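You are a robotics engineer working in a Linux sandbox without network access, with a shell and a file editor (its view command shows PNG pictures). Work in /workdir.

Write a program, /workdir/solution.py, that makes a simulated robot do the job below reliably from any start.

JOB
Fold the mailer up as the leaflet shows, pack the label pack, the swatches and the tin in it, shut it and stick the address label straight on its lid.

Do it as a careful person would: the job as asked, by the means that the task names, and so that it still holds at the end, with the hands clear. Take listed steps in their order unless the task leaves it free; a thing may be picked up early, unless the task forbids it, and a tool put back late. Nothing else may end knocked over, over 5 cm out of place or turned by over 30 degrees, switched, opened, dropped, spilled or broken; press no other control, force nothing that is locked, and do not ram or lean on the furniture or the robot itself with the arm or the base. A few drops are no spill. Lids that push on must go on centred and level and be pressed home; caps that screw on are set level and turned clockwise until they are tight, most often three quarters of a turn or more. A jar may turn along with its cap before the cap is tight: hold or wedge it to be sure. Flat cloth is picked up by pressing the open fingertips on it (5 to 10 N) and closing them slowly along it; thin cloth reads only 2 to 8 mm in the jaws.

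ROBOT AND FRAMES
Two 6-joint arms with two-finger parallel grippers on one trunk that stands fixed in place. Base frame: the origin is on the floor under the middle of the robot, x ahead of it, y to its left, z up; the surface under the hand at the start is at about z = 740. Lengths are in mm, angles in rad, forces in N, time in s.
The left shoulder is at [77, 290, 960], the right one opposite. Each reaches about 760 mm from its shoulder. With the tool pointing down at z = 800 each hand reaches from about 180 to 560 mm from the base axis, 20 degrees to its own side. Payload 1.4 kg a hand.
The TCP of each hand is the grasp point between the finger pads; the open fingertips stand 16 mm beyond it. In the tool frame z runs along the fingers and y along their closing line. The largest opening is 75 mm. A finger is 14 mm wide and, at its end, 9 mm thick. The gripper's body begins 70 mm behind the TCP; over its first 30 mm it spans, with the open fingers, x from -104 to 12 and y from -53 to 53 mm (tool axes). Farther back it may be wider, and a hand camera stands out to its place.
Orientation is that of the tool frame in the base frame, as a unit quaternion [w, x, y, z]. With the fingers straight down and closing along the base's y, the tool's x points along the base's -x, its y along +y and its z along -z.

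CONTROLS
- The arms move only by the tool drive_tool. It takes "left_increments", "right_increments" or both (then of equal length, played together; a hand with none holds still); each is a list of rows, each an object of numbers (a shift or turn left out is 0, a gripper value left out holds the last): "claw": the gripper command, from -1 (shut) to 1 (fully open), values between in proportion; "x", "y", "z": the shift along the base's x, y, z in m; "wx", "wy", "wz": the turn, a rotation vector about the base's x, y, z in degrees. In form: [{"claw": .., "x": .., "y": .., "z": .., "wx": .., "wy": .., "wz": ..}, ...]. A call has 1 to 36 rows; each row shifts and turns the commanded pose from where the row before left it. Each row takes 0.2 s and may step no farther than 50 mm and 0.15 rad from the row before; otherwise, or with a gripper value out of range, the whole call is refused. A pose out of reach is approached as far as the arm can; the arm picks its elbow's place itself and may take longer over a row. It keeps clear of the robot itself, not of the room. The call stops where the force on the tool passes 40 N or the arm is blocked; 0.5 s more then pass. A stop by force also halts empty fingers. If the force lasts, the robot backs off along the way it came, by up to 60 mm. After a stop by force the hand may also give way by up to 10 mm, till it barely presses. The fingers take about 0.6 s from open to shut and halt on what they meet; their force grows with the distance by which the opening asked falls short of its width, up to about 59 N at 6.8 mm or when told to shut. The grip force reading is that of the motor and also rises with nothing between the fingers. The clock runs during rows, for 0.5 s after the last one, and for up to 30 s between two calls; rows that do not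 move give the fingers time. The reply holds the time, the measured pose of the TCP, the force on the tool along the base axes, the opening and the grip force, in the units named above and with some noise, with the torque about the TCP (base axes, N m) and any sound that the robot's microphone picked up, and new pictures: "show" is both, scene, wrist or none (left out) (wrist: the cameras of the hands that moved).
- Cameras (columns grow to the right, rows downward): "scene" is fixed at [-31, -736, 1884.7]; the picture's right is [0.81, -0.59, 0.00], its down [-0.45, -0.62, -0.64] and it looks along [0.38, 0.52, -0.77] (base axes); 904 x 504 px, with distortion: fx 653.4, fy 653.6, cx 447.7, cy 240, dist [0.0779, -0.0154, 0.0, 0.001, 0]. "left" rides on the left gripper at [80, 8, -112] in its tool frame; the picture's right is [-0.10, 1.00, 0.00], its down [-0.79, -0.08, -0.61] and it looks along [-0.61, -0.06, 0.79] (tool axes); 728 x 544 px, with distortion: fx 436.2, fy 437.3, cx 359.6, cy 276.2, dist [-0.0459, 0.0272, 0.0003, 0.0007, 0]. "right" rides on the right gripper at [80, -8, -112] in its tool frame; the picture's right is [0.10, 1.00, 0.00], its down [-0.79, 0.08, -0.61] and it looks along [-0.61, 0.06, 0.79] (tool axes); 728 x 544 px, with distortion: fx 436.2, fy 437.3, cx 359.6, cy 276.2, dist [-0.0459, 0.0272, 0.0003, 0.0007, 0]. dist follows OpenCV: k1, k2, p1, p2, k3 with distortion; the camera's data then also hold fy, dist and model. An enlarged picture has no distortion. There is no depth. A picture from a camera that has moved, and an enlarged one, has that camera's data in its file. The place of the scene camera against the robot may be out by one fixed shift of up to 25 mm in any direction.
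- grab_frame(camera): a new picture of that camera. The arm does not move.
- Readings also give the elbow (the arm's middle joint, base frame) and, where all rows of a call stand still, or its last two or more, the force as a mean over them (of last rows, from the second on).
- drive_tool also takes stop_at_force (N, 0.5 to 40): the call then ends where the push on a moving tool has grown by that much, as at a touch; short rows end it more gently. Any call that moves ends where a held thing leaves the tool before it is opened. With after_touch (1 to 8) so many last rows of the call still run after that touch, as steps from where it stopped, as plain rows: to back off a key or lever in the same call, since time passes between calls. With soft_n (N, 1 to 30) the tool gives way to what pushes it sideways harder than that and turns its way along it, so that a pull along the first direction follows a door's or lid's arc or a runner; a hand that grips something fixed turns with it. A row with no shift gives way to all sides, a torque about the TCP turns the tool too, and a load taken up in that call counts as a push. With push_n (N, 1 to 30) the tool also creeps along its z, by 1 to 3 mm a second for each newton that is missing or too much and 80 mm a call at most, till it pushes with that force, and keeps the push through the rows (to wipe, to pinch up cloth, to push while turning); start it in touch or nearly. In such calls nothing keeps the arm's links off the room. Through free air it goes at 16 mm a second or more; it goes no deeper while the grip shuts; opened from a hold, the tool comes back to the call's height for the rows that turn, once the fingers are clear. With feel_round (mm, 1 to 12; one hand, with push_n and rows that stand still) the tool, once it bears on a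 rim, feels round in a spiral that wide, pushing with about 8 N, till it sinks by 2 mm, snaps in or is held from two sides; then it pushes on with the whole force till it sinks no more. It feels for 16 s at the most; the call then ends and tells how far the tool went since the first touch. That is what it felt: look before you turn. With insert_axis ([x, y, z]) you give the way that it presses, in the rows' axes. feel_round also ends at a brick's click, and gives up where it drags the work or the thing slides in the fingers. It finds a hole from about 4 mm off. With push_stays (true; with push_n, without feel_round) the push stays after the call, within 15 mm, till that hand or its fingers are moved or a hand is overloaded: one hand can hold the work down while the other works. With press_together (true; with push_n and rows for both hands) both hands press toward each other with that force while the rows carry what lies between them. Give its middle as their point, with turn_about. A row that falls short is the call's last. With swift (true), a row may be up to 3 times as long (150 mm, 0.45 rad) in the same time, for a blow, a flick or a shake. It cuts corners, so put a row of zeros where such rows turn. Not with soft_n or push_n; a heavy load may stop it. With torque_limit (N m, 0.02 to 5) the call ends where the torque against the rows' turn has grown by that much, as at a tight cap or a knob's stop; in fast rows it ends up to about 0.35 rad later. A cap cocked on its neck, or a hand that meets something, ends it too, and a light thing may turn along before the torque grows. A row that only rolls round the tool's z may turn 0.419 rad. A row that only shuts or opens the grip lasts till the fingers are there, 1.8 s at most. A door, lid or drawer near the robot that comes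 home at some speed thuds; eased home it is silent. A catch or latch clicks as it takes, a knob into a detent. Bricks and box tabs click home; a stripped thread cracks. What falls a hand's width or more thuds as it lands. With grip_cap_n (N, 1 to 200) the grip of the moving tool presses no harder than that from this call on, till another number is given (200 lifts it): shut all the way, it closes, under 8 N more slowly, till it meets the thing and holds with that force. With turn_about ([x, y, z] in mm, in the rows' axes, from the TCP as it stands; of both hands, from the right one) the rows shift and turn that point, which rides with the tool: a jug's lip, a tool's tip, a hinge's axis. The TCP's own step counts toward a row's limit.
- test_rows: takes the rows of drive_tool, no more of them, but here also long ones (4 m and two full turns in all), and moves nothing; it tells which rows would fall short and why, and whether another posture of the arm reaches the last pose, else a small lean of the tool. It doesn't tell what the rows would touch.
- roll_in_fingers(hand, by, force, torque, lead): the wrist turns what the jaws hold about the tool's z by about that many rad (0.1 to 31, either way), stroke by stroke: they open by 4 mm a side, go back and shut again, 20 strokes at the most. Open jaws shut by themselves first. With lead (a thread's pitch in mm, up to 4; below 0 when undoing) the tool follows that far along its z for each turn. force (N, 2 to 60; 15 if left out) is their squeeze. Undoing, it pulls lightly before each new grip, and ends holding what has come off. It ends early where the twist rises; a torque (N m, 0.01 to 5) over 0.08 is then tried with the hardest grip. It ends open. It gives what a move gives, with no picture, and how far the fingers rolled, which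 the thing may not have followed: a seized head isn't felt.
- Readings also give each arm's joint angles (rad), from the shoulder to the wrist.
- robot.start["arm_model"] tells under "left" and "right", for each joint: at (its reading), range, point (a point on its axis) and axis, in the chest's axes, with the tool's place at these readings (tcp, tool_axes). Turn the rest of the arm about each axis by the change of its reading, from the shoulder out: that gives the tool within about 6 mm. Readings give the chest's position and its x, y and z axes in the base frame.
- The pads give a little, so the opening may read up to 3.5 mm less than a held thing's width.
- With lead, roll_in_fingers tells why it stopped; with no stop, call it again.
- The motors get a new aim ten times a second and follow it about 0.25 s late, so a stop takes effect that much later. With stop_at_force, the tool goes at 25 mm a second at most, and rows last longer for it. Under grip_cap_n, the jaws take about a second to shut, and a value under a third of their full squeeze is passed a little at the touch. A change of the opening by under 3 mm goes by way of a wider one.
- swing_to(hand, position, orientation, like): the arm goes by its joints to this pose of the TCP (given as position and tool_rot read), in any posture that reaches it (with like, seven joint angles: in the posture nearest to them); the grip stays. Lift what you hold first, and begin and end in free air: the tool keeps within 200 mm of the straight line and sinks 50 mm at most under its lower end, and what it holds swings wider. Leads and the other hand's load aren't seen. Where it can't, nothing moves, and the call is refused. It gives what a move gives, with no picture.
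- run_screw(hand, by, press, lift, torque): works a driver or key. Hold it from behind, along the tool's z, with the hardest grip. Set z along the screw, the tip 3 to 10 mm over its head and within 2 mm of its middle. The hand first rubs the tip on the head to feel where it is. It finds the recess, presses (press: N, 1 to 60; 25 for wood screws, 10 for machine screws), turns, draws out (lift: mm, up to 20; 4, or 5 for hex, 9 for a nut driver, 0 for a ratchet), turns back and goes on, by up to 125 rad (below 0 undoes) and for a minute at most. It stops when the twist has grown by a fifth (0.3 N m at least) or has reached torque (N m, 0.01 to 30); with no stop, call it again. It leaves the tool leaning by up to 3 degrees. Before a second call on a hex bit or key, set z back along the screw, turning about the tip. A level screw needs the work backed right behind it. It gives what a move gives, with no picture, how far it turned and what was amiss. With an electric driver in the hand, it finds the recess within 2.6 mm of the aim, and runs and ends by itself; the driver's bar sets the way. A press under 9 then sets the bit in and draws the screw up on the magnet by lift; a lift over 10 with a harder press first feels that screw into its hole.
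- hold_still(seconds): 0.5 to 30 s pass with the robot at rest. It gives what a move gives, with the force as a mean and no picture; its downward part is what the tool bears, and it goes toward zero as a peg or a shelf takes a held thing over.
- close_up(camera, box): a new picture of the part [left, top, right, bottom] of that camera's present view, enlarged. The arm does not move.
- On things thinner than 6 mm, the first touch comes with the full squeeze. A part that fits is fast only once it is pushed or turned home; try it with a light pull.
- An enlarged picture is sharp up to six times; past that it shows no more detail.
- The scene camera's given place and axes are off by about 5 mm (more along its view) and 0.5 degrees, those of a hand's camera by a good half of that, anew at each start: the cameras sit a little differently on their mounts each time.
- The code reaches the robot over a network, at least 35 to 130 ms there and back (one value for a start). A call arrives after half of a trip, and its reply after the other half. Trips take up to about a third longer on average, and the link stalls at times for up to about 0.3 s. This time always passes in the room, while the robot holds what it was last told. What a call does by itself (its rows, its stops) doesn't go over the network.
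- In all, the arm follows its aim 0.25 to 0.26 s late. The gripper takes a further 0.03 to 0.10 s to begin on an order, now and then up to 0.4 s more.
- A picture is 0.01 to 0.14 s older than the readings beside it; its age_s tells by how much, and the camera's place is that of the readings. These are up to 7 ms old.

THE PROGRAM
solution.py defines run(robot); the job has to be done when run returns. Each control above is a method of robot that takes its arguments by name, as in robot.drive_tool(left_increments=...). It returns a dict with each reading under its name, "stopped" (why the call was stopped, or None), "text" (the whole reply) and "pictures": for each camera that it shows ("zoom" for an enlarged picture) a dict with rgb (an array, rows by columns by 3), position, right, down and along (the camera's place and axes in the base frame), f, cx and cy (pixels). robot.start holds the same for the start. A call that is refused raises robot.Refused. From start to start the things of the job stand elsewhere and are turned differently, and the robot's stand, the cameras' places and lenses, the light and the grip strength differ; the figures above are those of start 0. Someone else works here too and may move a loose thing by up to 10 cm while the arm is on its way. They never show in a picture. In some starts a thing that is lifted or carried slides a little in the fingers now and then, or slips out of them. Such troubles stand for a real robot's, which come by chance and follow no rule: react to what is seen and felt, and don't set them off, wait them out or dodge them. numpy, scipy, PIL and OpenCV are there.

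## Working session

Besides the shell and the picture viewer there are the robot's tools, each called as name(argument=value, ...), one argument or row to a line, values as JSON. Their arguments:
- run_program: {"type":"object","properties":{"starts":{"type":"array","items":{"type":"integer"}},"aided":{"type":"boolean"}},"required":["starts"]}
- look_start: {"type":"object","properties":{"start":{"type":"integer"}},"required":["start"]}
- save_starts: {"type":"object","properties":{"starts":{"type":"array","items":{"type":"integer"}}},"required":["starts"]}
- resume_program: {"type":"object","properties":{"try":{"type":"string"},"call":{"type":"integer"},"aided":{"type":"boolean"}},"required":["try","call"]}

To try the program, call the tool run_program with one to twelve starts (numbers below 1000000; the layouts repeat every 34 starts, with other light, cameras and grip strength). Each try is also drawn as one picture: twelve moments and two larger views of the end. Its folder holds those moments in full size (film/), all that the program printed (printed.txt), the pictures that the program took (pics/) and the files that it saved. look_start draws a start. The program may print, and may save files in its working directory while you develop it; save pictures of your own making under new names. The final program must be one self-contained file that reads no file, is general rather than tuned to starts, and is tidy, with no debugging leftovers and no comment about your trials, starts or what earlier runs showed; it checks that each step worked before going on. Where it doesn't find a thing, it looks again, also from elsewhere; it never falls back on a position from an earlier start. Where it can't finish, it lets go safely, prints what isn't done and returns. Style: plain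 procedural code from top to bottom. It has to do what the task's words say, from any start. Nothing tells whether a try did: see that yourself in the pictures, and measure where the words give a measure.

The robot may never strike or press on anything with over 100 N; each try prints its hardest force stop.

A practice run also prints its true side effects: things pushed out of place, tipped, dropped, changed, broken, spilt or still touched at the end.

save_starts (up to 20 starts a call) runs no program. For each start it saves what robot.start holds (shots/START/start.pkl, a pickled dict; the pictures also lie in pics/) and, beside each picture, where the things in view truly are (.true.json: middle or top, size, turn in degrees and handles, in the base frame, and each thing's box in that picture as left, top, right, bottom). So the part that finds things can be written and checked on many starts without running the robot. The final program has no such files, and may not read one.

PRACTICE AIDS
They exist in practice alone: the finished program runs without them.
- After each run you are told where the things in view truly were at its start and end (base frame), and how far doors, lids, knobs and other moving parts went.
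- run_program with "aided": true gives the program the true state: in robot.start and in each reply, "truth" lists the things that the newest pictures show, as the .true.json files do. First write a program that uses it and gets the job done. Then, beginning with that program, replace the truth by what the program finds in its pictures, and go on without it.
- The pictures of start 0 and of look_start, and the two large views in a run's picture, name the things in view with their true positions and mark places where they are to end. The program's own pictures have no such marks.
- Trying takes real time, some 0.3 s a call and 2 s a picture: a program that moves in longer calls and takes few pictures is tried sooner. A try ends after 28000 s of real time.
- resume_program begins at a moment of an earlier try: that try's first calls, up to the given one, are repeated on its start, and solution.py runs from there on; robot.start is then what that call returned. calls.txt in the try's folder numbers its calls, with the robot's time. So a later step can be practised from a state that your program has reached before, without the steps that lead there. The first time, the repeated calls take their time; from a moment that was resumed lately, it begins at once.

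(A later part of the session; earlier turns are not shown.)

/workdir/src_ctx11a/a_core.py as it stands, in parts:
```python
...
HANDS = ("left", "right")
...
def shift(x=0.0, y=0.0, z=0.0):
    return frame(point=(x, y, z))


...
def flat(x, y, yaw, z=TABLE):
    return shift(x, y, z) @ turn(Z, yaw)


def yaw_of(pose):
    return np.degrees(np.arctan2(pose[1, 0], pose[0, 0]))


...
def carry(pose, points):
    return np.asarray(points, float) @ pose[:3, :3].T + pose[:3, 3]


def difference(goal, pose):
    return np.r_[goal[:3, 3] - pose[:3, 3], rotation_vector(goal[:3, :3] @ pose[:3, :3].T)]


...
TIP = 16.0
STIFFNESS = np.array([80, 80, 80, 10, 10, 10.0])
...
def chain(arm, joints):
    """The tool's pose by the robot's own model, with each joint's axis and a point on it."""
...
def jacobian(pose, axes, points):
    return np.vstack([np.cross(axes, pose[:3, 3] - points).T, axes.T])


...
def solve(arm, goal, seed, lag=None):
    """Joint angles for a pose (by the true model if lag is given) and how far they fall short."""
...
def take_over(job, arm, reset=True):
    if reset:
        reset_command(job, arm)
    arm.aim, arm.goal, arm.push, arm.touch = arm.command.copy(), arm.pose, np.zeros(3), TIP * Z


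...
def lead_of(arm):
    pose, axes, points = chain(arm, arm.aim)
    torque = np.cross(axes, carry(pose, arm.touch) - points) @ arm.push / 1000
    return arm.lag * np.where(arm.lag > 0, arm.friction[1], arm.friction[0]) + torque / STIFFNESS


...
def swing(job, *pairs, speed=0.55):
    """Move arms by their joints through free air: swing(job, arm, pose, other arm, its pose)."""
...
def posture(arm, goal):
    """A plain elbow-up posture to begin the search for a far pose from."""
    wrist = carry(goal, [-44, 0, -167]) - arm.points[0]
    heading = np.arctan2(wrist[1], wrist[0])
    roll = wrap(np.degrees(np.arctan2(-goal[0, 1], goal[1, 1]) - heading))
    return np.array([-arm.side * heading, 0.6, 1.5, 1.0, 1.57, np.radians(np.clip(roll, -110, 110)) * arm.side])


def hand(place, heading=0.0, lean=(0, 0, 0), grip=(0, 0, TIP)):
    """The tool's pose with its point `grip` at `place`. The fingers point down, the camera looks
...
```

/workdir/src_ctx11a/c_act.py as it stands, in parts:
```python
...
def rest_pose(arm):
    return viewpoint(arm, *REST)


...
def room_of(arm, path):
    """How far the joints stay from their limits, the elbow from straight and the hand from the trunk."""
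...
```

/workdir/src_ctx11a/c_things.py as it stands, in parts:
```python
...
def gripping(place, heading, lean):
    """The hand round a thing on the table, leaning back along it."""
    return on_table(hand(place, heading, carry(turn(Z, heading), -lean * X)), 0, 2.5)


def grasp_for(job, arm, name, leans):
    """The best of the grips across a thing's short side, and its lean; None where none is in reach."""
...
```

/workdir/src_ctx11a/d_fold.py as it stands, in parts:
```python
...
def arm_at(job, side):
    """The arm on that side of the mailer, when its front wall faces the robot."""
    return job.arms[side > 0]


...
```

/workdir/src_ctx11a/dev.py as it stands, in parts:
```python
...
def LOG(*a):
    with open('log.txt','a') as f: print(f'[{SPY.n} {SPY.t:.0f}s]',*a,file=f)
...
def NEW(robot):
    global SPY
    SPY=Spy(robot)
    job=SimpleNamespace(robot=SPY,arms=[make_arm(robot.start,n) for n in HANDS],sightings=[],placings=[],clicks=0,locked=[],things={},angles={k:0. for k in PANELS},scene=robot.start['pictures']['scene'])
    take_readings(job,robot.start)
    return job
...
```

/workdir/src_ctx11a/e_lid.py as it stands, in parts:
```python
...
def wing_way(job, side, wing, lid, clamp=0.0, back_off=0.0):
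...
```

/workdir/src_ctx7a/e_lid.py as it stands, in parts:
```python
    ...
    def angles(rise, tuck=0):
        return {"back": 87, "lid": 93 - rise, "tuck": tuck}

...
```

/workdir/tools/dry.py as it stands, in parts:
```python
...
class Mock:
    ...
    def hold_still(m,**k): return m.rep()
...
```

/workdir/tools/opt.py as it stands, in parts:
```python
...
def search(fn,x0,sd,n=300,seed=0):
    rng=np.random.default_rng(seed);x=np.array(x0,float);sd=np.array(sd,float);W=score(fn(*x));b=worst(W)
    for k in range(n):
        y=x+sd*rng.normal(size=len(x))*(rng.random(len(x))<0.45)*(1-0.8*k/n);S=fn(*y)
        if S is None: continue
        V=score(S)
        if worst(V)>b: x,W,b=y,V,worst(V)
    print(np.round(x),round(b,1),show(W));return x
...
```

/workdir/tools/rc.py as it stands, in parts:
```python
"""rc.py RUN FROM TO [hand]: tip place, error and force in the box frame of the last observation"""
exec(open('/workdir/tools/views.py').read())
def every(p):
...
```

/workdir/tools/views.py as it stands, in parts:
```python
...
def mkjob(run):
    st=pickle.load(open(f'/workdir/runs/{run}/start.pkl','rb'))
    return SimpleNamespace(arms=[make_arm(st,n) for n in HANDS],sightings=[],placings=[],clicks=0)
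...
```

```bash
cd /workdir; ls runs/089_start30 | grep -v jpg; sed -n '446,451p' runs/089_start30/calls.txt | cut -c1-250; ./l3 900 175 089_start30 | awk -F'[[ ]' '$2>=434 && $2<=470' | cut -c1-200; grep -h 'stopped' runs/*/log.txt | sed -E 's/^[^~]*~//; s/[0-9]+/N/g' | sort | uniq -c | sort -rn | head -8 | cut -c1-260
```

```text
calls.txt
ck_a.pkl
ck_b.pkl
ck_c.pkl
ck_d.pkl
film
film.png
log.txt
pics
printed.txt
rec.pkl
solution.py
start.pkl
states.pkl
views.pkl
446 791.8 s grab_frame
447 793.8 s drive_tool
448 794.4 s grab_frame
449 795.5 s drive_tool
450 797.6 s drive_tool
451 797.6 s grab_frame
[434 770s] ==> (370,73,-95) sh0.81 OFF[3 1] 0 t2 back:83 lid:-0
[444 790s] rolled l:tip[-81 38 23] err[8 -6 -6] F[1 -0 5] w20 r:tip[98 25 11] err[-5 -4 -5] F[-2 -0 8] w17 B=84 lP=40 lI=127 rI=97 box=[383, 67],-100
[446 792s] set l:tip[-85 39 14] err[11 -5 -3] F[1 -6 16] w18 B=84 lP=50 lI=123 rI=97 box=[383, 67],-100
[448 794s] 32 l:tip[-86 34 5] err[10 -10 -10] F[-5 -6 39] w9 B=84 lP=59 lI=120 box=[390, 66],-97
[451 798s] 32 l:tip[-85 42 17] err[11 -2 1 ] F[0 -1 3] w13 B=84 lP=62 lI=116 box=[390, 66],-97
[453 800s] 34 l:tip[-77 51 20] err[19 6 4] F[-0 1 2] w8 B=84 lP=60 lI=120 box=[393, 59],-99
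[456 802s] 34 l:tip[-78 48 19] err[18 3 3 ] F[1 2 1] w13 B=84 lP=58 lI=117 box=[393, 61],-98
[458 805s] 36 l:tip[-78 50 22 ] err[18 5 6 ] F[1 2 1] w8 B=84 lP=59 lI=121 box=[390, 60],-98,t1
[461 808s] 36 l:tip[-81 45 18] err[15 0 2] F[1 2 2] w14 B=84 lP=58 lI=118 box=[391, 64],-96
[463 811s] 36 l:tip[-77 47 20] err[18 2 4] F[1 3 -0] w9 B=84 lP=59 lI=120 box=[388, 60],-98
[466 813s] 36 l:tip[-79 42 17] err[16 -2 1] F[-0 1 3 ] w14 B=84 lP=57 lI=118 box=[386, 64],-97
     27  stopped in row N (right hand): the held thing left the tool; the commanded pose is now the measured one
     16  stopped in row N (right hand): the force on the tool passed its limit at N N (the readings are from after the stop); the commanded pose is now the measured one
      9  stopped in row N (left hand): the held thing left the tool; the commanded pose is now the measured one
      3 [N Ns] slide stopped time: N.N
      2 [N Ns] TROUBLE fold the front flap the arm was stopped: stopped in row N (right hand): the force on the tool passed its limit at N N (the readings are from after the stop); the commanded pose is now the measured one
      2  stopped in row N (left hand): the force on the tool passed its limit at N N (the readings are from after the stop); the commanded pose is now the measured one
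      2  stopped in row N (left hand): the arm was blocked; the commanded pose is now the measured one
      2  stopped (right hand): the held thing left the tool; the commanded pose is now the measured one
```

```bash
cd /workdir; cat tools/views.py | head -40; cat > tools/fchk.py <<'E'
exec(open('/workdir/tools/views.py').read())
def every(p):
    f=open(p,'rb')
    try:
        while 1: yield pickle.load(f)
    except EOFError: return
for run in sys.argv[1:]:
    job=mkjob(run); out=[]; allv=[]
    for n,name,w,aim,q,lag,push,F,M,P in every(f'/workdir/runs/{run}/rec.pkl'):
        a=job.arms[HANDS.index(name)]; a.aim,a.lag,a.push=aim,lag,push
        if np.linalg.norm(push)>12 and w<21 and n>340: a.touch=np.array([0,0,-85.])
        else: a.touch=TIP*Z
        cmd=aim+lead_of(a); J=jacobian(*chain(a,q)); J[:3]/=1000
        W=-np.linalg.solve(J.T,STIFFNESS*(cmd-q)); d=np.linalg.norm(W[:3]-F); allv.append(d)
        if d>11: out.append(f'{n}{name[0]}:{d:.0f}')
    print(run,np.percentile(allv,[50,90,97]).round(1),' '.join(out))
E
python3 -W ignore tools/fchk.py 089_start30 089_start4 089_start12 089_start22; for r in 4 12 22 30; do ./l3 900 175 089_start$r | grep -E '\] (32|34|36|rolled) [lr]:tip' | grep -v 'L=[6-9]' | sed -E 's/ r:tip\[9[0-9].*w17 / /; s/ l:tip\[-[0-9]+ [0-9]+ [0-9]{3}.*w[0-9]+ / /' | cut -c1-130 | head -6; done
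```

```text
"""exec this: loads src, gives load(run) -> (start, job, views)"""
import pickle,glob,sys,time,os,numpy as np
exec(''.join(open(f).read() for f in sorted(glob.glob('/workdir/src/[a-w]_*.py'))))
np.set_printoptions(suppress=True,linewidth=200,precision=1)
def LOG(*a): print(*a)
def MARK(*a): pass
def records(run):
    f=open(f'/workdir/runs/{run}/views.pkl','rb'); out=[]
    try:
        while 1: out.append(pickle.load(f))
    except EOFError: return out
def mkjob(run):
    st=pickle.load(open(f'/workdir/runs/{run}/start.pkl','rb'))
    return SimpleNamespace(arms=[make_arm(st,n) for n in HANDS],sightings=[],placings=[],clicks=0)
def mkview(job,r,errors=False):
    pic=dict(r['picture'],rgb=cv2.imdecode(r['png'],1))
    for a,s in zip(job.arms,r['arms']):
        a.joints,a.lag,a.width=s['joints'],s['lag'],s['width']; a.aim=a.joints
        if errors: a.error=s['error']
        a.pose=true_pose(a,a.joints,a.lag)
    job.robot=SimpleNamespace(grab_frame=lambda camera:{'pictures':{camera:pic}})
    v=hand_view(job,job.arms[r['name']=='right']); v.rec=r; return v
def sheet(ims,cols,size,path='/workdir/v/a.png'):
    ims=[cv2.resize(i,size,interpolation=cv2.INTER_AREA) for i in ims]; ims+=[ims[0]*0]*(-len(ims)%cols)
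    cv2.imwrite(path,np.vstack([np.hstack(ims[i:i+cols]) for i in range(0,len(ims),cols)])[:,:,::-1])
089_start30 [ 7.4 17.2 50.6] 7l:13 11l:20 11r:16 12l:17 12r:14 15l:12 23l:19 23r:20 24l:14 24r:16 27l:14 27r:12 28l:12 28r:12 31l:13 31r:15 32r:15 35r:11 36r:11 47l:12 51l:14 55l:17 63l:12 63r:24 71r:17 75r:21 76r:13 81r:12 84r:14 85r:15 86r:17 87l:13 88l:13 89l:13 90r:13 91r:12 99r:20 100r:11 105r:19 107r:13 112r:14 113r:16 114r:16 127r:14 132l:12 135r:16 137r:15 142r:15 155r:25 157r:16 158r:12 159r:21 160r:11 161r:24 162r:14 163r:30 168r:12 172l:34 174l:33 175l:28 176l:29 178l:16 183r:12 184r:13 205r:13 221l:18 225l:16 231r:17 233r:15 235r:13 238r:19 239r:21 240r:12 244r:17 246r:15 247r:12 250r:14 251r:21 252r:11 253r:11 259r:16 261r:11 264r:15 267r:12 272l:14 276l:21 282l:20 292r:11 295l:41 297l:13 314r:12 316r:12 321r:15 337r:12 338r:14 339r:12 340l:15 340r:13 341r:13 342r:13 343l:18 343r:13 344l:14 344r:13 346r:13 348l:17 348r:12 350l:11 350r:12 351r:13 353l:13 354l:13 357l:12 359l:14 362l:14 363l:14 366l:12 373l:17 374l:18 375l:19 376l:16 379r:17 389l:18 390l:16 392l:23 394l:15 397l:11 398l:12 400l:11 406r:11 415r:56 416r:55 417r:56 429r:14 430r:14 431r:13 432r:12 437l:17 439r:11 440r:12 441r:11 442l:76 443r:12 449l:40 449r:11 450l:44 450r:12 452l:36 452r:13 454l:41 454r:13 455l:42 455r:12 457l:43 457r:12 459l:46 459r:13 460l:46 460r:11 462l:51 462r:11 464l:50 464r:12 465l:50 465r:13 467l:55 467r:12 468l:56 468r:11 469l:101 469r:13 470l:129 471l:194 471r:11 472l:196 472r:11 473l:196 477l:14 478l:51 483l:41 484l:44 485l:46 488l:12 497l:13 500r:11 501l:12 511l:17 519l:13 522l:13 523l:12 540l:54 541l:56 542l:55 547l:53 548l:54 549l:55 554l:41 555l:43 556l:43 558l:11 561l:54 562l:56 563l:56 568l:40 569l:39 570l:39 575l:28 576l:30 577l:28 582l:46 583l:48 584l:47 589l:61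 590l:61 591l:60 596l:52 597l:52 598l:53 600l:12 601l:12 603l:45 604l:44 605l:47 607l:15 610l:49 611l:49 612l:50 617l:38 618l:39 619l:39 624l:57 625l:57 626l:58 631l:38 632l:40 633l:40 638l:50 639l:51 640l:51 645l:36 646l:38 647l:38
089_start4 [ 6.6 14.9 22.5] 3r:15 4r:14 7l:11 11l:12 15l:18 15r:14 16l:16 16r:12 23l:15 23r:17 24r:11 27l:14 27r:13 28r:11 31l:14 31r:17 32l:12 32r:13 52l:13 64l:12 83l:11 97l:14 98l:12 109l:14 119l:12 125l:12 127l:16 128l:15 129l:13 129r:11 134r:22 137l:27 139l:17 141l:14 148l:13 149l:14 153r:97 154r:18 155r:45 156r:36 157r:19 158r:13 159r:14 161r:16 162r:13 163r:12 164l:12 174r:17 182r:12 193l:14 200l:12 201l:12 204l:17 206l:16 212l:12 216r:13 218r:14 222r:24 223r:31 228r:14 233r:17 234r:16 239l:14 242r:13 244r:11 248r:17 253l:11 256l:18 258l:15 260l:11 263l:25 264l:14 265l:17 266l:14 269l:18 271l:14 274l:25 275l:17 276l:14 277l:15 280l:13 280r:19 281l:12 283l:21 287l:16 292l:11 296l:12 303r:12 304r:17 309r:13 331l:16 335r:11 348r:20 349r:15 350r:26 353r:24 354r:21 355r:20 356r:20 357r:21 358r:20 363l:11 364l:12 377r:13 380r:55 384r:13 386r:12 401l:18 406l:85 407l:22 408l:20 409l:21 410l:16 411l:15 412l:16 424l:13 432l:16 434l:14 437l:17 439l:14 445l:13 448l:11 458l:12 463l:12 477l:22 478l:13 491r:11 497r:14 498r:15 502r:12 503r:14 509l:18 509r:16 510l:23 511l:26 511r:25 512l:25 512r:16 513l:26 516l:12 516r:18 518l:14 520r:17 522r:13 526l:11 530l:27 530r:15 531l:18 531r:11 532l:12 532r:16 533l:12 533r:17 534l:15 534r:16 536l:15 536r:11 543l:18 543r:19 544l:17 544r:22 545r:12 546l:24 546r:17 547r:19 549r:14 551l:12 551r:14 553l:11 555l:11 557l:13 557r:12 564r:15 574r:12 576r:14 587r:15 597r:12 599r:13 606l:13 606r:15 607r:12 608l:12 608r:12 609r:14 610l:13 611l:12 611r:14 617r:18 618r:17 620r:21 621r:18 623r:11 625r:16 626r:15 629r:14 630r:12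 631r:11 638r:12 640r:13 642r:11 644l:33 645l:27 649l:28 650l:28 654l:26 655l:25 656l:26 656r:14 657l:27 658l:27 659l:26 663l:25 664l:25 668l:23 669l:22 673l:19 677l:12 685r:15 686r:15 695r:15 696r:15 700r:11 705r:13 706r:12 707l:24 707r:12 709r:12 710l:11 711l:15 713l:15 714l:14 715l:11 719r:18 720r:17
089_start12 [ 7.2 15.  24.9] 15r:12 16r:13 23l:19 24l:18 27r:13 28r:12 31l:14 31r:12 32l:13 32r:11 47l:18 48l:15 51l:24 52l:23 53l:16 59l:13 61l:12 65l:13 79l:46 82l:69 82r:65 83l:65 83r:64 84l:66 84r:63 86r:12 90r:16 94l:13 95l:12 98l:12 98r:13 99l:11 104r:15 105r:13 108r:13 112r:13 113r:14 121r:23 123r:23 131r:12 133l:11 137r:15 138r:11 141l:19 144l:13 147r:11 157r:12 181l:14 182l:12 185l:11 189l:20 195r:24 197r:15 198r:15 203r:12 217r:23 222r:15 225r:14 226r:14 230r:12 235l:14 238r:18 242r:21 250l:20 252l:12 257l:17 263l:16 267l:16 277l:17 280l:21 283l:18 291l:12 296r:13 298r:16 299r:14 301r:12 306r:11 311r:11 317r:14 318r:16 322l:15 323l:13 328l:15 337l:15 339l:17 341l:34 342l:17 343l:23 344l:21 345l:15 347r:12 349r:12 354l:13 374r:11 376r:12 380r:75 384r:11 395l:12 405l:51 417l:15 421l:11 427l:15 430l:12 431l:12 432l:15 445l:12 447l:15 453l:14 460l:20 467l:11 470l:13 471l:12 472l:13 473l:13 474l:20 478l:17 480r:30 481r:18 483r:12 484r:20 485r:13 489r:14 490r:19 491r:14 493r:14 496r:12 507l:15 507r:27 508r:21 509l:18 510r:27 516r:34 518r:27 522r:15 523l:24 523r:20 528l:27 534l:12 536l:14 537l:14 540l:20 540r:13 541l:28 541r:18 542l:24 544l:22 545l:13 551l:13 553r:16 555r:28 556l:21 556r:25 557l:12 561l:23 562l:13 562r:16 563r:15 564r:14 565r:14 566r:14 567r:16 569l:12 576l:27 576r:13 577l:25 577r:34 579l:22 579r:23 580l:22 580r:16 582l:14 582r:16 584l:16 584r:16 586r:18 588r:13 590r:16 592r:12 593l:11 597r:12 599r:18 600r:13 608r:14 610r:15 613r:16 614r:16 619l:17 620l:13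 623r:14 625r:11 629r:42 630r:44 633r:25 635r:14 637r:17 640r:18 642r:15 643r:15 654r:11 656l:29 657l:28 661l:26 662l:28 666l:25 667l:26 668l:24 669l:23 670l:23 671l:25 675l:24 676l:25 680l:25 681l:24 698r:12 702r:12 707r:26 708r:26 713r:12 719l:16 731r:12
089_start22 [ 6.2 13.8 22.4] 3l:12 4l:11 7l:15 8l:16 11l:18 12l:13 15l:13 16l:13 23r:14 24r:15 27l:11 27r:15 28l:13 28r:12 31r:13 32r:11 47l:28 48l:24 54l:12 56l:12 57l:28 58l:49 59l:42 61l:17 62l:14 74r:15 75r:13 92r:13 100l:12 100r:15 116l:12 125l:15 131r:16 134l:25 136l:22 137l:19 143l:13 149l:20 150l:21 155l:16 156l:14 156r:11 157l:12 158l:13 159l:11 161l:12 162l:11 167r:12 179r:11 190l:11 195l:24 200l:12 202l:16 206l:20 224r:13 227r:26 228r:18 233l:14 236r:22 244r:16 246r:15 247l:13 247r:12 252l:12 257l:32 258l:21 263l:22 276l:15 284l:17 297l:13 298l:11 298r:17 299l:12 299r:12 300l:13 301l:13 302l:12 304l:11 306l:11 309l:13 311r:13 322l:13 323l:14 327l:18 329l:12 336l:26 337l:18 338l:28 339l:17 340l:18 341l:14 345r:18 347r:14 348r:15 355l:12 358l:20 360l:13 361l:14 362l:14 363l:14 364l:12 365l:12 379r:64 382l:35 383l:36 384l:35 389r:14 390r:16 391r:15 408l:12 411l:55 412l:27 413l:29 414l:29 437l:13 443l:22 448l:15 453l:12 459l:14 460l:13 461l:13 468l:18 472l:11 476l:18 478r:13 479r:13 484r:11 490r:22 491r:12 502l:31 502r:15 503l:13 503r:15 504l:12 505l:14 505r:19 506l:12 506r:13 507l:13 507r:14 508r:14 510r:12 512r:38 516r:18 518r:20 519l:40 519r:22 531l:16 539l:22 539r:25 540r:15 541l:20 542l:20 543l:18 545r:14 547l:12 552l:669 553l:12 558l:633 564l:672 565l:12
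[347 610s] 34 l:tip[-97 69 43] err[-2 -9 -2] F[0 0 9] w2 F=86 B=32 lI=21 box=[357, 60],-99
[382 670s] rolled r:tip[78 39 39] err[-12 -4 9] F[0 -4 11] w19 l:tip[-107 38 36] err[-12 -5 2 ] F[-1 0 8] w2 lO=1 rP=22 rI=136 box
[390 678s] 32 r:tip[84 35 9] err[-12 -9 -6] F[3 -3 30] w8 rP=57 rI=122 box=[361, 73],-95
[394 682s] 32 r:tip[86 35 4] err[-10 -9 -11] F[-2 -2 30] w14 rI=96 box=[361, 73],-95
[414 716s] rolled l:tip[-83 35 23] err[6 -8 -6 ] F[1 0 4] w19 r:tip[100 24 12] err[-1 -4 -4] F[-3 0 6] w17 lP=41 lI=126 rI=96 box=
[418 720s] 32 l:tip[-88 33 5] err[7 -11 -10] F[-6 -6 36] w9 lP=58 lI=121 rI=96 box=[368, 51],-97
[346 640s] 34 l:tip[-99 71 40] err[-4 -8 -5] F[-0 0 6] w2 F=84 B=31 lI=21 box=[378, -39],-94
[382 703s] rolled r:tip[86 35 26] err[-4 -8 -3] F[-0 -0 4] w17 l:tip[-98 45 43 ] err[-1 -3 8] F[-0 -4 15 ] w2 lO=1 rP=42 rI=127 bo
[387 708s] 32 r:tip[88 32 6] err[-8 -12 -9] F[5 -1 29] w9 rP=58 rI=122 box=[374, -36],-92
[391 712s] 32 r:tip[91 33 2 ] err[-4 -11 -14 ] F[-1 1 24 ] w15 rP=82 rI=98 box=[374, -36],-92
[407 744s] rolled l:tip[-83 39 29] err[7 -4 -0] F[0 -2 8] w20 r:tip[98 28 10] err[0 -10 -6] F[-0 1 6] w18 lP=36 lI=128 rP=82 rI=98
[411 748s] 32 l:tip[-91 36 3] err[4 -8 -12] F[-4 -6 32] w9 lP=58 lI=122 box=[381, -51],-93
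[344 603s] 34 l:tip[-99 72 41] err[-4 -7 -4] F[0 1 5] w2 F=85 B=32 lI=22 box=[372, -7],-92
[381 663s] rolled r:tip[85 41 33] err[-4 -2 4] F[1 -6 13] w19 l:tip[-100 38 37] err[-6 -3 3] F[-1 1 9] w2 lbe=86 lO=1 lW=-4 rP=31 
[395 675s] 32 r:tip[88 37 6] err[-8 -7 -9] F[5 -3 31] w9 rP=58 rI=121 box=[378, -2],-87
[399 679s] 32 r:tip[89 36 1] err[-6 -8 -14] F[-2 -0 30 ] w13 box=[378, -2],-87
[416 710s] rolled l:tip[-82 36 30] err[8 -7 0] F[0 -1 7] w19 r:tip[101 28 11] err[-1 -7 -5] F[-2 2 5 ] w17 lP=36 lI=129 box=[382, 
[420 714s] 32 l:tip[-90 34 7] err[5 -10 -8] F[-3 -3 30] w9 lP=58 lI=122 box=[386, -15],-90
[378 687s] 34 l:tip[-96 69 41] err[-1 -10 -4] F[0 1 7] w2 F=87 B=31 lP=1 lI=21 box=[370, 75],-100
[419 753s] rolled r:tip[77 39 39] err[-13 -4 9] F[0 -4 11 ] w20 l:tip[-105 36 34] err[-7 -7 0] F[-1 0 6] w2 lO=1 lP=1 rP=20 rI=136
[424 757s] 32 r:tip[80 35 8] err[-15 -9 -7] F[3 -2 28] w8 lP=1 rP=58 rI=122 box=[376, 86],-96
[428 761s] 32 r:tip[82 35 2] err[-13 -9 -13] F[-3 -2 28] w15 lP=1 rP=83 rI=97 box=[376, 85],-96
[444 790s] rolled l:tip[-81 38 23] err[8 -6 -6] F[1 -0 5] w20 B=84 lP=40 lI=127 rI=97 box=[383, 67],-100
[448 794s] 32 l:tip[-86 34 5] err[10 -10 -10] F[-5 -6 39] w9 B=84 lP=59 lI=120 box=[390, 66],-97
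```

```bash
cd /workdir; cat > /tmp/t.py <<'E'
exec(open('/workdir/tools/views.py').read())
job,n=pickle.load(open('/workdir/runs/089_start30/ck_d.pkl','rb'))
a=job.arms[0]
for name,leans in(('swatches',[22]),('label pack',[26])):
    pose,lean=grasp_for(job,a,name,leans); print(job.things[name][:3,3],yaw_of(job.things[name]))
    for P in (pose@shift(z=-75),pose):
        q,s=solve(a,P,posture(a,P)); T,ax,pt=chain(a,q); print(q.round(2),room_of(a,[P]),carry(P,[(82,0,-120),(-44,0,-167),(-104,0,-70)]).round().tolist(),pt[2:4].round().tolist())
def every(p):
    f=open(p,'rb')
    try:
        while 1: yield pickle.load(f)
    except EOFError: return
for n,name,w,aim,q,lag,push,F,M,P in every(f'/workdir/runs/089_start30/rec.pkl'):
    if name=='left' and n in(540,547,561,582): T,ax,pt=chain(a,q); print(n,q.round(2),carry(T,[(0,0,0),(82,0,-120),(-44,0,-167),(-104,0,-70)]).round().tolist(),pt[2:4].round().tolist())
print(a.limits.T, a.points)
E
python3 -W ignore /tmp/t.py
```

```text
[233.2 389.5 740. ] 103.39414191291074
[-0.2 -0.1  2.6  0.7  1.9  1.6] 0.4392657302634033 [[269.0, 239.0, 910.0], [246.0, 335.0, 1001.0], [225.0, 425.0, 933.0]] [[46.0, 297.0, 1222.0], [247.0, 336.0, 1074.0]]
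[-0.3  0.1  2.7  0.3  1.9  1.5] 0.35442855872996537 [[263.0, 266.0, 841.0], [240.0, 362.0, 931.0], [218.0, 452.0, 864.0]] [[115.0, 319.0, 1221.0], [237.0, 362.0, 1005.0]]
[334.3 514.8 740. ] 37.89286464115458
[-0.7  0.1  2.4  0.2  1.6 -0. ] 0.2543788385378957 [[203.0, 413.0, 899.0], [276.0, 470.0, 997.0], [352.0, 529.0, 936.0]] [[97.0, 329.0, 1222.0], [251.0, 450.0, 1063.0]]
[-0.7  0.4  2.3 -0.1  1.6 -0. ] 0.42735145255365675 [[229.0, 433.0, 832.0], [302.0, 490.0, 929.0], [378.0, 549.0, 868.0]] [[162.0, 379.0, 1200.0], [277.0, 470.0, 995.0]]
540 [-0.3 -0.   2.6  0.5  2.   1.5] [[239.0, 379.0, 801.0], [267.0, 259.0, 878.0], [243.0, 354.0, 971.0], [222.0, 445.0, 906.0]] [[70.0, 303.0, 1224.0], [241.0, 353.0, 1045.0]]
547 [-0.3 -0.   2.6  0.5  2.   1.5] [[241.0, 381.0, 801.0], [268.0, 261.0, 879.0], [243.0, 356.0, 971.0], [222.0, 447.0, 905.0]] [[70.0, 303.0, 1224.0], [240.0, 355.0, 1045.0]]
561 [-0.3 -0.   2.6  0.5  2.   1.5] [[240.0, 380.0, 802.0], [267.0, 261.0, 881.0], [243.0, 356.0, 973.0], [222.0, 447.0, 907.0]] [[68.0, 302.0, 1224.0], [240.0, 355.0, 1046.0]]
582 [-0.3 -0.   2.6  0.5  2.   1.5] [[241.0, 380.0, 797.0], [270.0, 261.0, 876.0], [244.0, 356.0, 968.0], [223.0, 446.0, 902.0]] [[75.0, 304.0, 1224.0], [242.0, 355.0, 1042.0]]
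[[-2.6 -1.5  0.  -1.5  0.  -2.1]
 [ 3.   2.1  3.1  1.5  3.1  2.1]] [[  60.   300.   919.1]
 [  78.9  293.4  960. ]
 [ 153.9  267.2 1211.7]
 [ 391.6  184.5 1194.3]
 [ 429.3  171.4 1120.5]
 [ 392.3  184.7 1085. ]]
```

```bash
cd /workdir; cat > src/x20.py <<'E'
def run(robot):
    job=NEW(robot); a=job.arms[0]
    for b in job.arms: take_over(job,b)
    swing(job,a,hand((380,390,880),15),job.arms[1],rest_pose(job.arms[1]))
    T=chain(a,a.command)[0]; out=[]
    def row(A,B):
        g=difference(B,A); return dict(zip(("x","y","z","wx","wy","wz"),np.r_[g[:3]/1000,np.degrees(g[3:])].tolist()))
    for y in (390,510):
      for h in (-80,-50,-20,15,50,80,105,125):
        for lean in (-15,0,24):
          for up in (0,60):
            P=gripping((370,y,740),h,lean)@shift(z=-up); Q=shift(x=-230)@P
            t=robot.test_rows(left_increments=[row(T,P),row(P,Q)])['text']
            out.append((y,h,lean,up,P,t))
    pickle.dump(out,open('probe.pkl','wb'))
    LOG(robot.hold_still(seconds=.5)['text'])
E
./mk x20.py
```

```text
(no output)
```

run_program(
  starts=[30],
  aided=true,
)

```text
start 30: the program ran to its end; ended at 12 s after 100 calls; force stops 0; side effects: none; picture: runs/090_start30/film.png
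truly, at the start (base frame, mm): mailer middle [466.0, -32.0, 741.0], turned 9.0 degrees; label pack middle [253.0, 518.0, 748.0], turned 10.0 degrees; mailer inside top [465.0, -28.0, 743.0], turned 9.0 degrees; swatches middle [242.0, 392.0, 748.0], turned -77.0 degrees; tin middle [322.0, -301.0, 748.0], turned 101.0 degrees; address label middle [476.0, -290.0, 815.0], turned -90.0 degrees; mailer left lid wing middle [330.0, 130.0, 741.0], turned to 0.0 degrees (shut 90.0, open 0.0); mailer tuck flap middle [427.0, 230.0, 741.0], turned to -0.0 degrees (shut 90.0, open 0.0); mailer lid middle [439.0, 146.0, 741.0], turned to -0.0 degrees (shut 90.0, open 0.0); mailer left front ear middle [359.0, -138.0, 741.0], turned to -0.0 degrees (shut 90.0, open 0.0); mailer left wall top middle [303.0, -56.0, 741.0], turned to 0.0 degrees (shut 90.0, open 0.0); mailer left inner wall middle [269.0, -61.0, 741.0], turned to 0.0 degrees (shut 90.0, open 0.0); mailer left outer wall middle [337.0, -51.0, 741.0], turned to -0.0 degrees (shut 90.0, open 0.0); mailer left back ear middle [333.0, 38.0, 741.0], turned to 0.0 degrees (shut 90.0, open 0.0); mailer back wall middle [453.0, 58.0, 741.0], turned to -0.0 degrees (shut 90.0, open 0.0); mailer front wall middle [479.0, -121.0, 741.0], turned to 0.0 degrees (shut 90.0, open 0.0)
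truly, at the end (base frame, mm): mailer middle [466.0, -32.0, 741.0], turned 9.0 degrees; label pack middle [253.0, 518.0, 748.0], turned 10.0 degrees; mailer inside top [465.0, -28.0, 743.0], turned 9.0 degrees; swatches middle [242.0, 392.0, 748.0], turned -77.0 degrees; tin middle [322.0, -301.0, 748.0], turned 101.0 degrees; address label middle [476.0, -290.0, 815.0], turned -90.0 degrees; mailer tuck flap middle [427.0, 230.0, 741.0], turned to -0.0 degrees (shut 90.0, open 0.0); label feeder middle [506.0, -290.0, 777.0], turned -90.0 degrees; mailer left front ear middle [359.0, -138.0, 741.0], turned to -0.0 degrees (shut 90.0, open 0.0); mailer lid middle [439.0, 146.0, 741.0], turned to -0.0 degrees (shut 90.0, open 0.0); mailer left lid wing middle [330.0, 130.0, 741.0], turned to 0.0 degrees (shut 90.0, open 0.0); mailer front wall middle [479.0, -121.0, 741.0], turned to 0.0 degrees (shut 90.0, open 0.0); mailer right lid wing middle [548.0, 163.0, 741.0], turned to 0.0 degrees (shut 90.0, open 0.0); mailer left wall top middle [303.0, -56.0, 741.0], turned to 0.0 degrees (shut 90.0, open 0.0); mailer left outer wall middle [337.0, -51.0, 741.0], turned to -0.0 degrees (shut 90.0, open 0.0); mailer left inner wall middle [269.0, -61.0, 741.0], turned to 0.0 degrees (shut 90.0, open 0.0)
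truly, parts that move: mailer left lid wing turns from 90 (shut) to 0 (open) degrees: 0 at the start, 0 to 0 on the way, 0 at the end; mailer tuck flap turns from 90 (shut) to 0 (open) degrees: -0 at the start, -0 to -0 on the way, -0 at the end; mailer lid turns from 90 (shut) to 0 (open) degrees: -0 at the start, -0 to -0 on the way, -0 at the end; mailer left front ear turns from 90 (shut) to 0 (open) degrees: -0 at the start, -0 to -0 on the way, -0 at the end; mailer left wall top turns from 90 (shut) to 0 (open) degrees: 0 at the start, 0 to 0 on the way, 0 at the end; mailer left inner wall turns from 90 (shut) to 0 (open) degrees: 0 at the start, 0 to 0 on the way, 0 at the end; mailer left outer wall turns from 90 (shut) to 0 (open) degrees: -0 at the start, -0 to -0 on the way, -0 at the end; mailer left back ear turns from 90 (shut) to 0 (open) degrees: 0 at the start, 0 to 0 on the way, 0 at the end
```

```bash
cd /workdir; cat > /tmp/t.py <<'E'
exec(open('/workdir/tools/views.py').read())
out=pickle.load(open('/workdir/runs/090_start30/probe.pkl','rb'))
print(out[20][5][:400])
rows=[]
for y,h,lean,up,P,t in out:
    m=re.search(r"row 2: the arm would meet the robot's body; short by ([\d.]+) mm",t)
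    if m and 'row 1' not in t:
        Q=shift(x=-230+float(m.group(1)))@P
        c=carry(Q,[(x,yy,z) for x in(-104,10) for yy in(-53,53) for z in(-60,-90)]); f=carry(Q,[(0,-45,0),(0,45,0)]); l=carry(Q,[(82,0,-120),(-44,0,-167)])
        if y==390 or up==60 and lean==0: print(y,h,lean,up,'tip',round(carry(Q,TIP*Z)[0]),'corner',c[c[:,0].argmin()].round().astype(int),'lens',l[0].round().astype(int)[[0,2]],'wr',round(l[1,0]))
E
python3 -W ignore /tmp/t.py
```

```text
left hand would fall short: row 2 (row 2: the arm would meet the robot's body; short by 58.0 mm and 0.0 rad; no clear posture reaches the last pose from here)
390 -80 -15 0 tip 228 corner [178 371 820] lens [220 897] wr 244
390 -80 -15 60 tip 227 corner [176 356 878] lens [219 955] wr 242
390 -80 0 0 tip 228 corner [174 391 818] lens [214 878] wr 236
390 -80 0 60 tip 226 corner [172 391 878] lens [212 938] wr 234
390 -50 -15 0 tip 208 corner [174 348 820] lens [180 897] wr 266
390 -50 -15 60 tip 208 corner [174 336 878] lens [180 955] wr 266
390 -50 0 0 tip 218 corner [171 364 818] lens [165 878] wr 246
390 -50 0 60 tip 217 corner [170 364 878] lens [164 938] wr 245
390 -50 24 0 tip 238 corner [164 396 838] lens [154 836] wr 216
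390 -50 24 60 tip 233 corner [159 415 893] lens [150 891] wr 211
390 -20 -15 0 tip 178 corner [169 337 820] lens [137 897] wr 262
390 -20 -15 60 tip 186 corner [177 331 878] lens [144 955] wr 270
390 -20 0 0 tip 193 corner [165 344 818] lens [116 878] wr 234
390 -20 0 60 tip 192 corner [164 344 878] lens [115 938] wr 233
390 -20 24 0 tip 296 corner [229 358 838] lens [174 836] wr 264
390 -20 24 60 tip 217 corner [150 366 893] lens [ 95 891] wr 185
390 15 -15 0 tip 170 corner [166 444 820] lens [127 897] wr 257
390 15 -15 60 tip 183 corner [179 448 878] lens [140 955] wr 270
390 15 0 0 tip 198 corner [175 439 818] lens [119 878] wr 241
390 15 0 60 tip 185 corner [162 439 878] lens [106 938] wr 228
390 15 24 0 tip 312 corner [248 428 838] lens [186 836] wr 279
390 15 24 60 tip 245 corner [181 421 893] lens [120 891] wr 212
390 50 -15 0 tip 202 corner [168 432 820] lens [174 897] wr 260
390 50 -15 60 tip 203 corner [169 444 878] lens [175 955] wr 261
390 50 0 0 tip 218 corner [171 416 818] lens [165 878] wr 246
390 50 0 60 tip 216 corner [169 416 878] lens [163 938] wr 244
390 50 24 0 tip 275 corner [201 384 838] lens [191 836] wr 253
390 50 24 60 tip 234 corner [160 365 893] lens [151 891] wr 212
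390 80 -15 0 tip 225 corner [175 409 820] lens [217 897] wr 241
390 80 -15 60 tip 224 corner [173 424 878] lens [216 955] wr 239
390 80 0 0 tip 228 corner [174 389 818] lens [214 878] wr 236
390 80 0 60 tip 227 corner [173 389 878] lens [213 938] wr 235
390 80 24 0 tip 233 corner [172 348 838] lens [210 836] wr 227
390 80 24 60 tip 232 corner [170 324 893] lens [209 891] wr 226
390 105 -15 0 tip 239 corner [155 500 820] lens [250 897] wr 216
390 105 -15 60 tip 234 corner [150 515 878] lens [245 955] wr 211
390 105 0 0 tip 239 corner [161 477 818] lens [260 878] wr 228
390 105 0 60 tip 238 corner [160 477 878] lens [259 938] wr 227
390 105 24 0 tip 239 corner [171 438 857] lens [273 836] wr 248
390 105 24 60 tip 226 corner [159 415 912] lens [260 891] wr 235
390 125 -15 0 tip 271 corner [154 464 820] lens [296 897] wr 219
390 125 -15 60 tip 262 corner [145 477 878] lens [287 955] wr 211
390 125 0 0 tip 271 corner [168 445 818] lens [318 878] wr 246
390 125 0 60 tip 262 corner [159 445 878] lens [309 938] wr 237
390 125 24 0 tip 256 corner [176 412 857] lens [331 836] wr 276
390 125 24 60 tip 232 corner [152 392 912] lens [307 891] wr 252
510 -50 0 60 tip 179 corner [132 484 878] lens [126 938] wr 207
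```

```bash
cd /workdir; cat > /tmp/t.py <<'E'
import json,glob,numpy as np
for s in range(34):
    T={}
    for f in glob.glob(f'/workdir/shots/{s}/pics/*.true.json'):
        for t in json.load(open(f))['things']: T[t['name']]=t
    o=''
    for n in('label pack','swatches','tin'):
        if n in T:
            x,y,_=T[n]['centre']; r=np.hypot(x-60,abs(y)-300)
            if x<300 or r>480: o+=f" {n[0]}({x:.0f},{y:.0f},{(T[n]['yaw']+90)%180-90:.0f}) r{r:.0f}"
        else: o+=' no '+n
    if o: print(s,o)
E
python3 /tmp/t.py
```

```text
1  l(576,150,25) r537
2  s(264,316,-52) r205
6  s(638,220,76) r584
7  no swatches no tin
9  t(267,-252,14) r212
10  t(560,-284,-15) r500
11  s(578,320,66) r518
15  t(700,-181,-62) r651
16  l(632,241,-14) r575 t(677,-335,-87) r618
19  l(551,298,-89) r491
20  t(679,-48,-37) r668
25  s(633,225,-53) r578
26  s(270,390,76) r228
27  t(632,-188,-60) r583
28  l(575,260,46) r517
30  l(253,518,10) r291 s(242,392,-77) r204
32  l(599,311,73) r539
33  t(281,-281,88) r222
```

```bash
cd /workdir; cat > /tmp/t.py <<'E'
exec(open('/workdir/tools/views.py').read())
job,n=pickle.load(open('/workdir/runs/089_start22/ck_e.pkl','rb'))
for a in job.arms: a.error*=0
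np.set_printoptions(precision=2)
job.angles.update({'back':84,'lid':-5,('wing',-1):35,('wing',1):35})
for box in ((383,3,-93),(383,0,-90),(404,0,-90),(375,0,-90)):
  job.box=flat(*box)
  for side in(-1,1):
    a=arm_at(job,side)
    P=[wing_way(job,side,35,79,0,12).pose@shift(z=-40),wing_way(job,side,35,79,0,12).pose,wing_way(job,side,93,79).pose,wing_way(job,side,94,115,7).pose,wing_way(job,side,94,146,7).pose,wing_way(job,side,90,128,0,12).pose@shift(z=-40)]
    print(box,side,[round(room_of(a,[p]),2) for p in P],solve(a,P[0],posture(a,P[0]))[0],solve(a,P[4],posture(a,P[4]))[0])
E
python3 -W ignore /tmp/t.py; cat tools/opt.py | head -60
```

```text
(383, 3, -93) -1 [np.float64(-1.52), np.float64(0.03), np.float64(0.27), np.float64(0.72), np.float64(0.44), np.float64(0.68)] [ 0.06  1.11  0.53  1.54  0.68 -1.46] [ 0.33  0.23  2.61 -0.51  0.85 -1.16]
(383, 3, -93) 1 [np.float64(0.09), np.float64(0.3), np.float64(0.5), np.float64(0.79), np.float64(0.36), np.float64(0.55)] [ 0.04  0.83  1.07  1.45  0.66 -1.32] [ 0.42  0.21  2.7  -0.66  0.99 -1.  ]
(383, 0, -90) -1 [np.float64(-0.85), np.float64(0.17), np.float64(0.39), np.float64(0.75), np.float64(0.4), np.float64(0.61)] [ 0.05  0.94  0.88  1.54  0.67 -1.39] [ 0.37  0.22  2.66 -0.59  0.91 -1.07]
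(383, 0, -90) 1 [np.float64(-0.85), np.float64(0.17), np.float64(0.39), np.float64(0.75), np.float64(0.4), np.float64(0.61)] [ 0.05  0.94  0.88  1.54  0.67 -1.39] [ 0.37  0.22  2.66 -0.59  0.91 -1.07]
(404, 0, -90) -1 [np.float64(-1.49), np.float64(0.06), np.float64(0.3), np.float64(0.74), np.float64(0.48), np.float64(0.7)] [ 0.05  1.15  0.45  1.54  0.67 -1.39] [ 0.34  0.27  2.57 -0.54  0.89 -1.1 ]
(404, 0, -90) 1 [np.float64(-1.49), np.float64(0.06), np.float64(0.3), np.float64(0.74), np.float64(0.48), np.float64(0.7)] [ 0.05  1.15  0.45  1.54  0.67 -1.39] [ 0.34  0.27  2.57 -0.54  0.89 -1.1 ]
(375, 0, -90) -1 [np.float64(-0.72), np.float64(0.21), np.float64(0.42), np.float64(0.75), np.float64(0.36), np.float64(0.58)] [ 0.05  0.89  0.97  1.54  0.67 -1.39] [ 0.38  0.2   2.69 -0.61  0.92 -1.06]
(375, 0, -90) 1 [np.float64(-0.72), np.float64(0.21), np.float64(0.42), np.float64(0.75), np.float64(0.36), np.float64(0.58)] [ 0.05  0.89  0.97  1.54  0.67 -1.39] [ 0.38  0.2   2.69 -0.61  0.92 -1.07]
"""score(samples) -> worst margins; search(fn, x0, sd). sample=(B, angles, [(arm,T,w,touching panels)])"""
exec(open('/workdir/tools/geo2.py').read().replace('[ab]_*','[a-c]_*'))
_LS={}
def ik2(a,T):
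    q,e=solve(a,T,_LS.get(a.name,posture(a,T)))
    if e>1: q,e=solve(a,T,posture(a,T))
    if e<1: _LS[a.name]=q
    mg=np.minimum(q-a.limits[:,0],a.limits[:,1]-q); mg[2]=min(q[2]-a.limits[2,0]-0.3,a.limits[2,1]-q[2]-0.05)
    return q,(mg.min() if e<1 else -e/100),int(mg.argmin())+1
def score(samples,skip=22,verbose=False):
    W={}
    def put(k,v,i):
        if k not in W or v<W[k][0]: W[k]=(round(float(v),1),i)
    for i,(B,ang,hands) in enumerate(samples):
        Cs=[];cd=card(B,ang) if ang is not None else {}
        for a,T,w,*touch in hands:
            q,m,j=ik2(a,T);C=cloud(a,q,w);Cs.append(C);n=a.name[0]
            put(n+'lim',m*150,(i,j));Bd=C[(C[:,:3]-T[:3,3])@T[:3,2]<16-skip]
            put(n+'floor',floor(Bd)+5 if (Bd[:,2]-Bd[:,3]).min()<757 and False else floor(C[(C[:,:3]-T[:3,3])@T[:3,2]<-45])+3,i);put(n+'plate',plate(C),i)
            P=np.vstack([p for k,p in cd.items() if not(touch and k in touch[0]) and p[:,2].max()>748]+[np.zeros((1,3))])
            put(n+'card',gap(Bd,P)+8,i)
        if len(Cs)==2: put('hands',gap2(*Cs)-12,i)
    return W
def worst(W): v=np.array([min(x[0],40) for x in W.values()]);return -4*np.log(np.exp(-v/4).sum())
def search(fn,x0,sd,n=300,seed=0):
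    rng=np.random.default_rng(seed);x=np.array(x0,float);sd=np.array(sd,float);W=score(fn(*x));b=worst(W)
    for k in range(n):
        y=x+sd*rng.normal(size=len(x))*(rng.random(len(x))<0.45)*(1-0.8*k/n);S=fn(*y)
        if S is None: continue
        V=score(S)
        if worst(V)>b: x,W,b=y,V,worst(V)
    print(np.round(x),round(b,1),show(W));return x
def show(W): return ' '.join(f'{k}={v}@{i}' for k,(v,i) in sorted(W.items(),key=lambda t:t[1][0]) if v<35)
```

```bash
cd /workdir; cat tools/feas.py; cat tools/ed.py
```

```text
exec(open('/workdir/tools/views.py').read())
st=pickle.load(open('/workdir/shots/7/start.pkl','rb'))
REC=[]
def move(job,*pairs,**k):
    for arm,path in zip(pairs[0::2],pairs[1::2]):
        for w in (path if isinstance(path,list) else [path]):
            p=getattr(w,'pose',w); o=getattr(w,'opening',None)
            if o is not None: arm.opening=o
            if not np.allclose(p,arm.goal): REC.append((arm,p,arm.opening))
            arm.goal=arm.pose=p; arm.width=arm.opening
swing=move
def observe(job,*names,**k):
    for n in names: job.angles[n]=90 if job.angles[n]>17 else 0 if n=='back' else 22
def LAB(job): pass
def fresh(box):
    job=SimpleNamespace(arms=[make_arm(st,n) for n in HANDS],clicks=1,box=flat(*box),angles={k:0. for k in PANELS})
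    for a in job.arms: a.goal=a.pose=rest_pose(a); a.force=np.array([30,0,0]); a.width=75
    return job
def room(box,f,angles={}):
    job=fresh(box); job.angles.update(angles); REC.clear(); f(job); r=9
    for a in job.arms:
        P=[p for b,p,o in REC if b is a]
        if P: r=min(r,room_of(a,P))
    return r
import re,os
os.chdir('/workdir/src')
def sub(path,a,b,n=1):
    s=open(path).read(); assert a in s,(path,a); open(path,'w').write(s.replace(a,b,n))
def cut(path,a,b,new):
    s=open(path).read(); i=s.index(a); j=s.index(b,i) if b else len(s); open(path,'w').write(s[:i]+new+s[j:])
```

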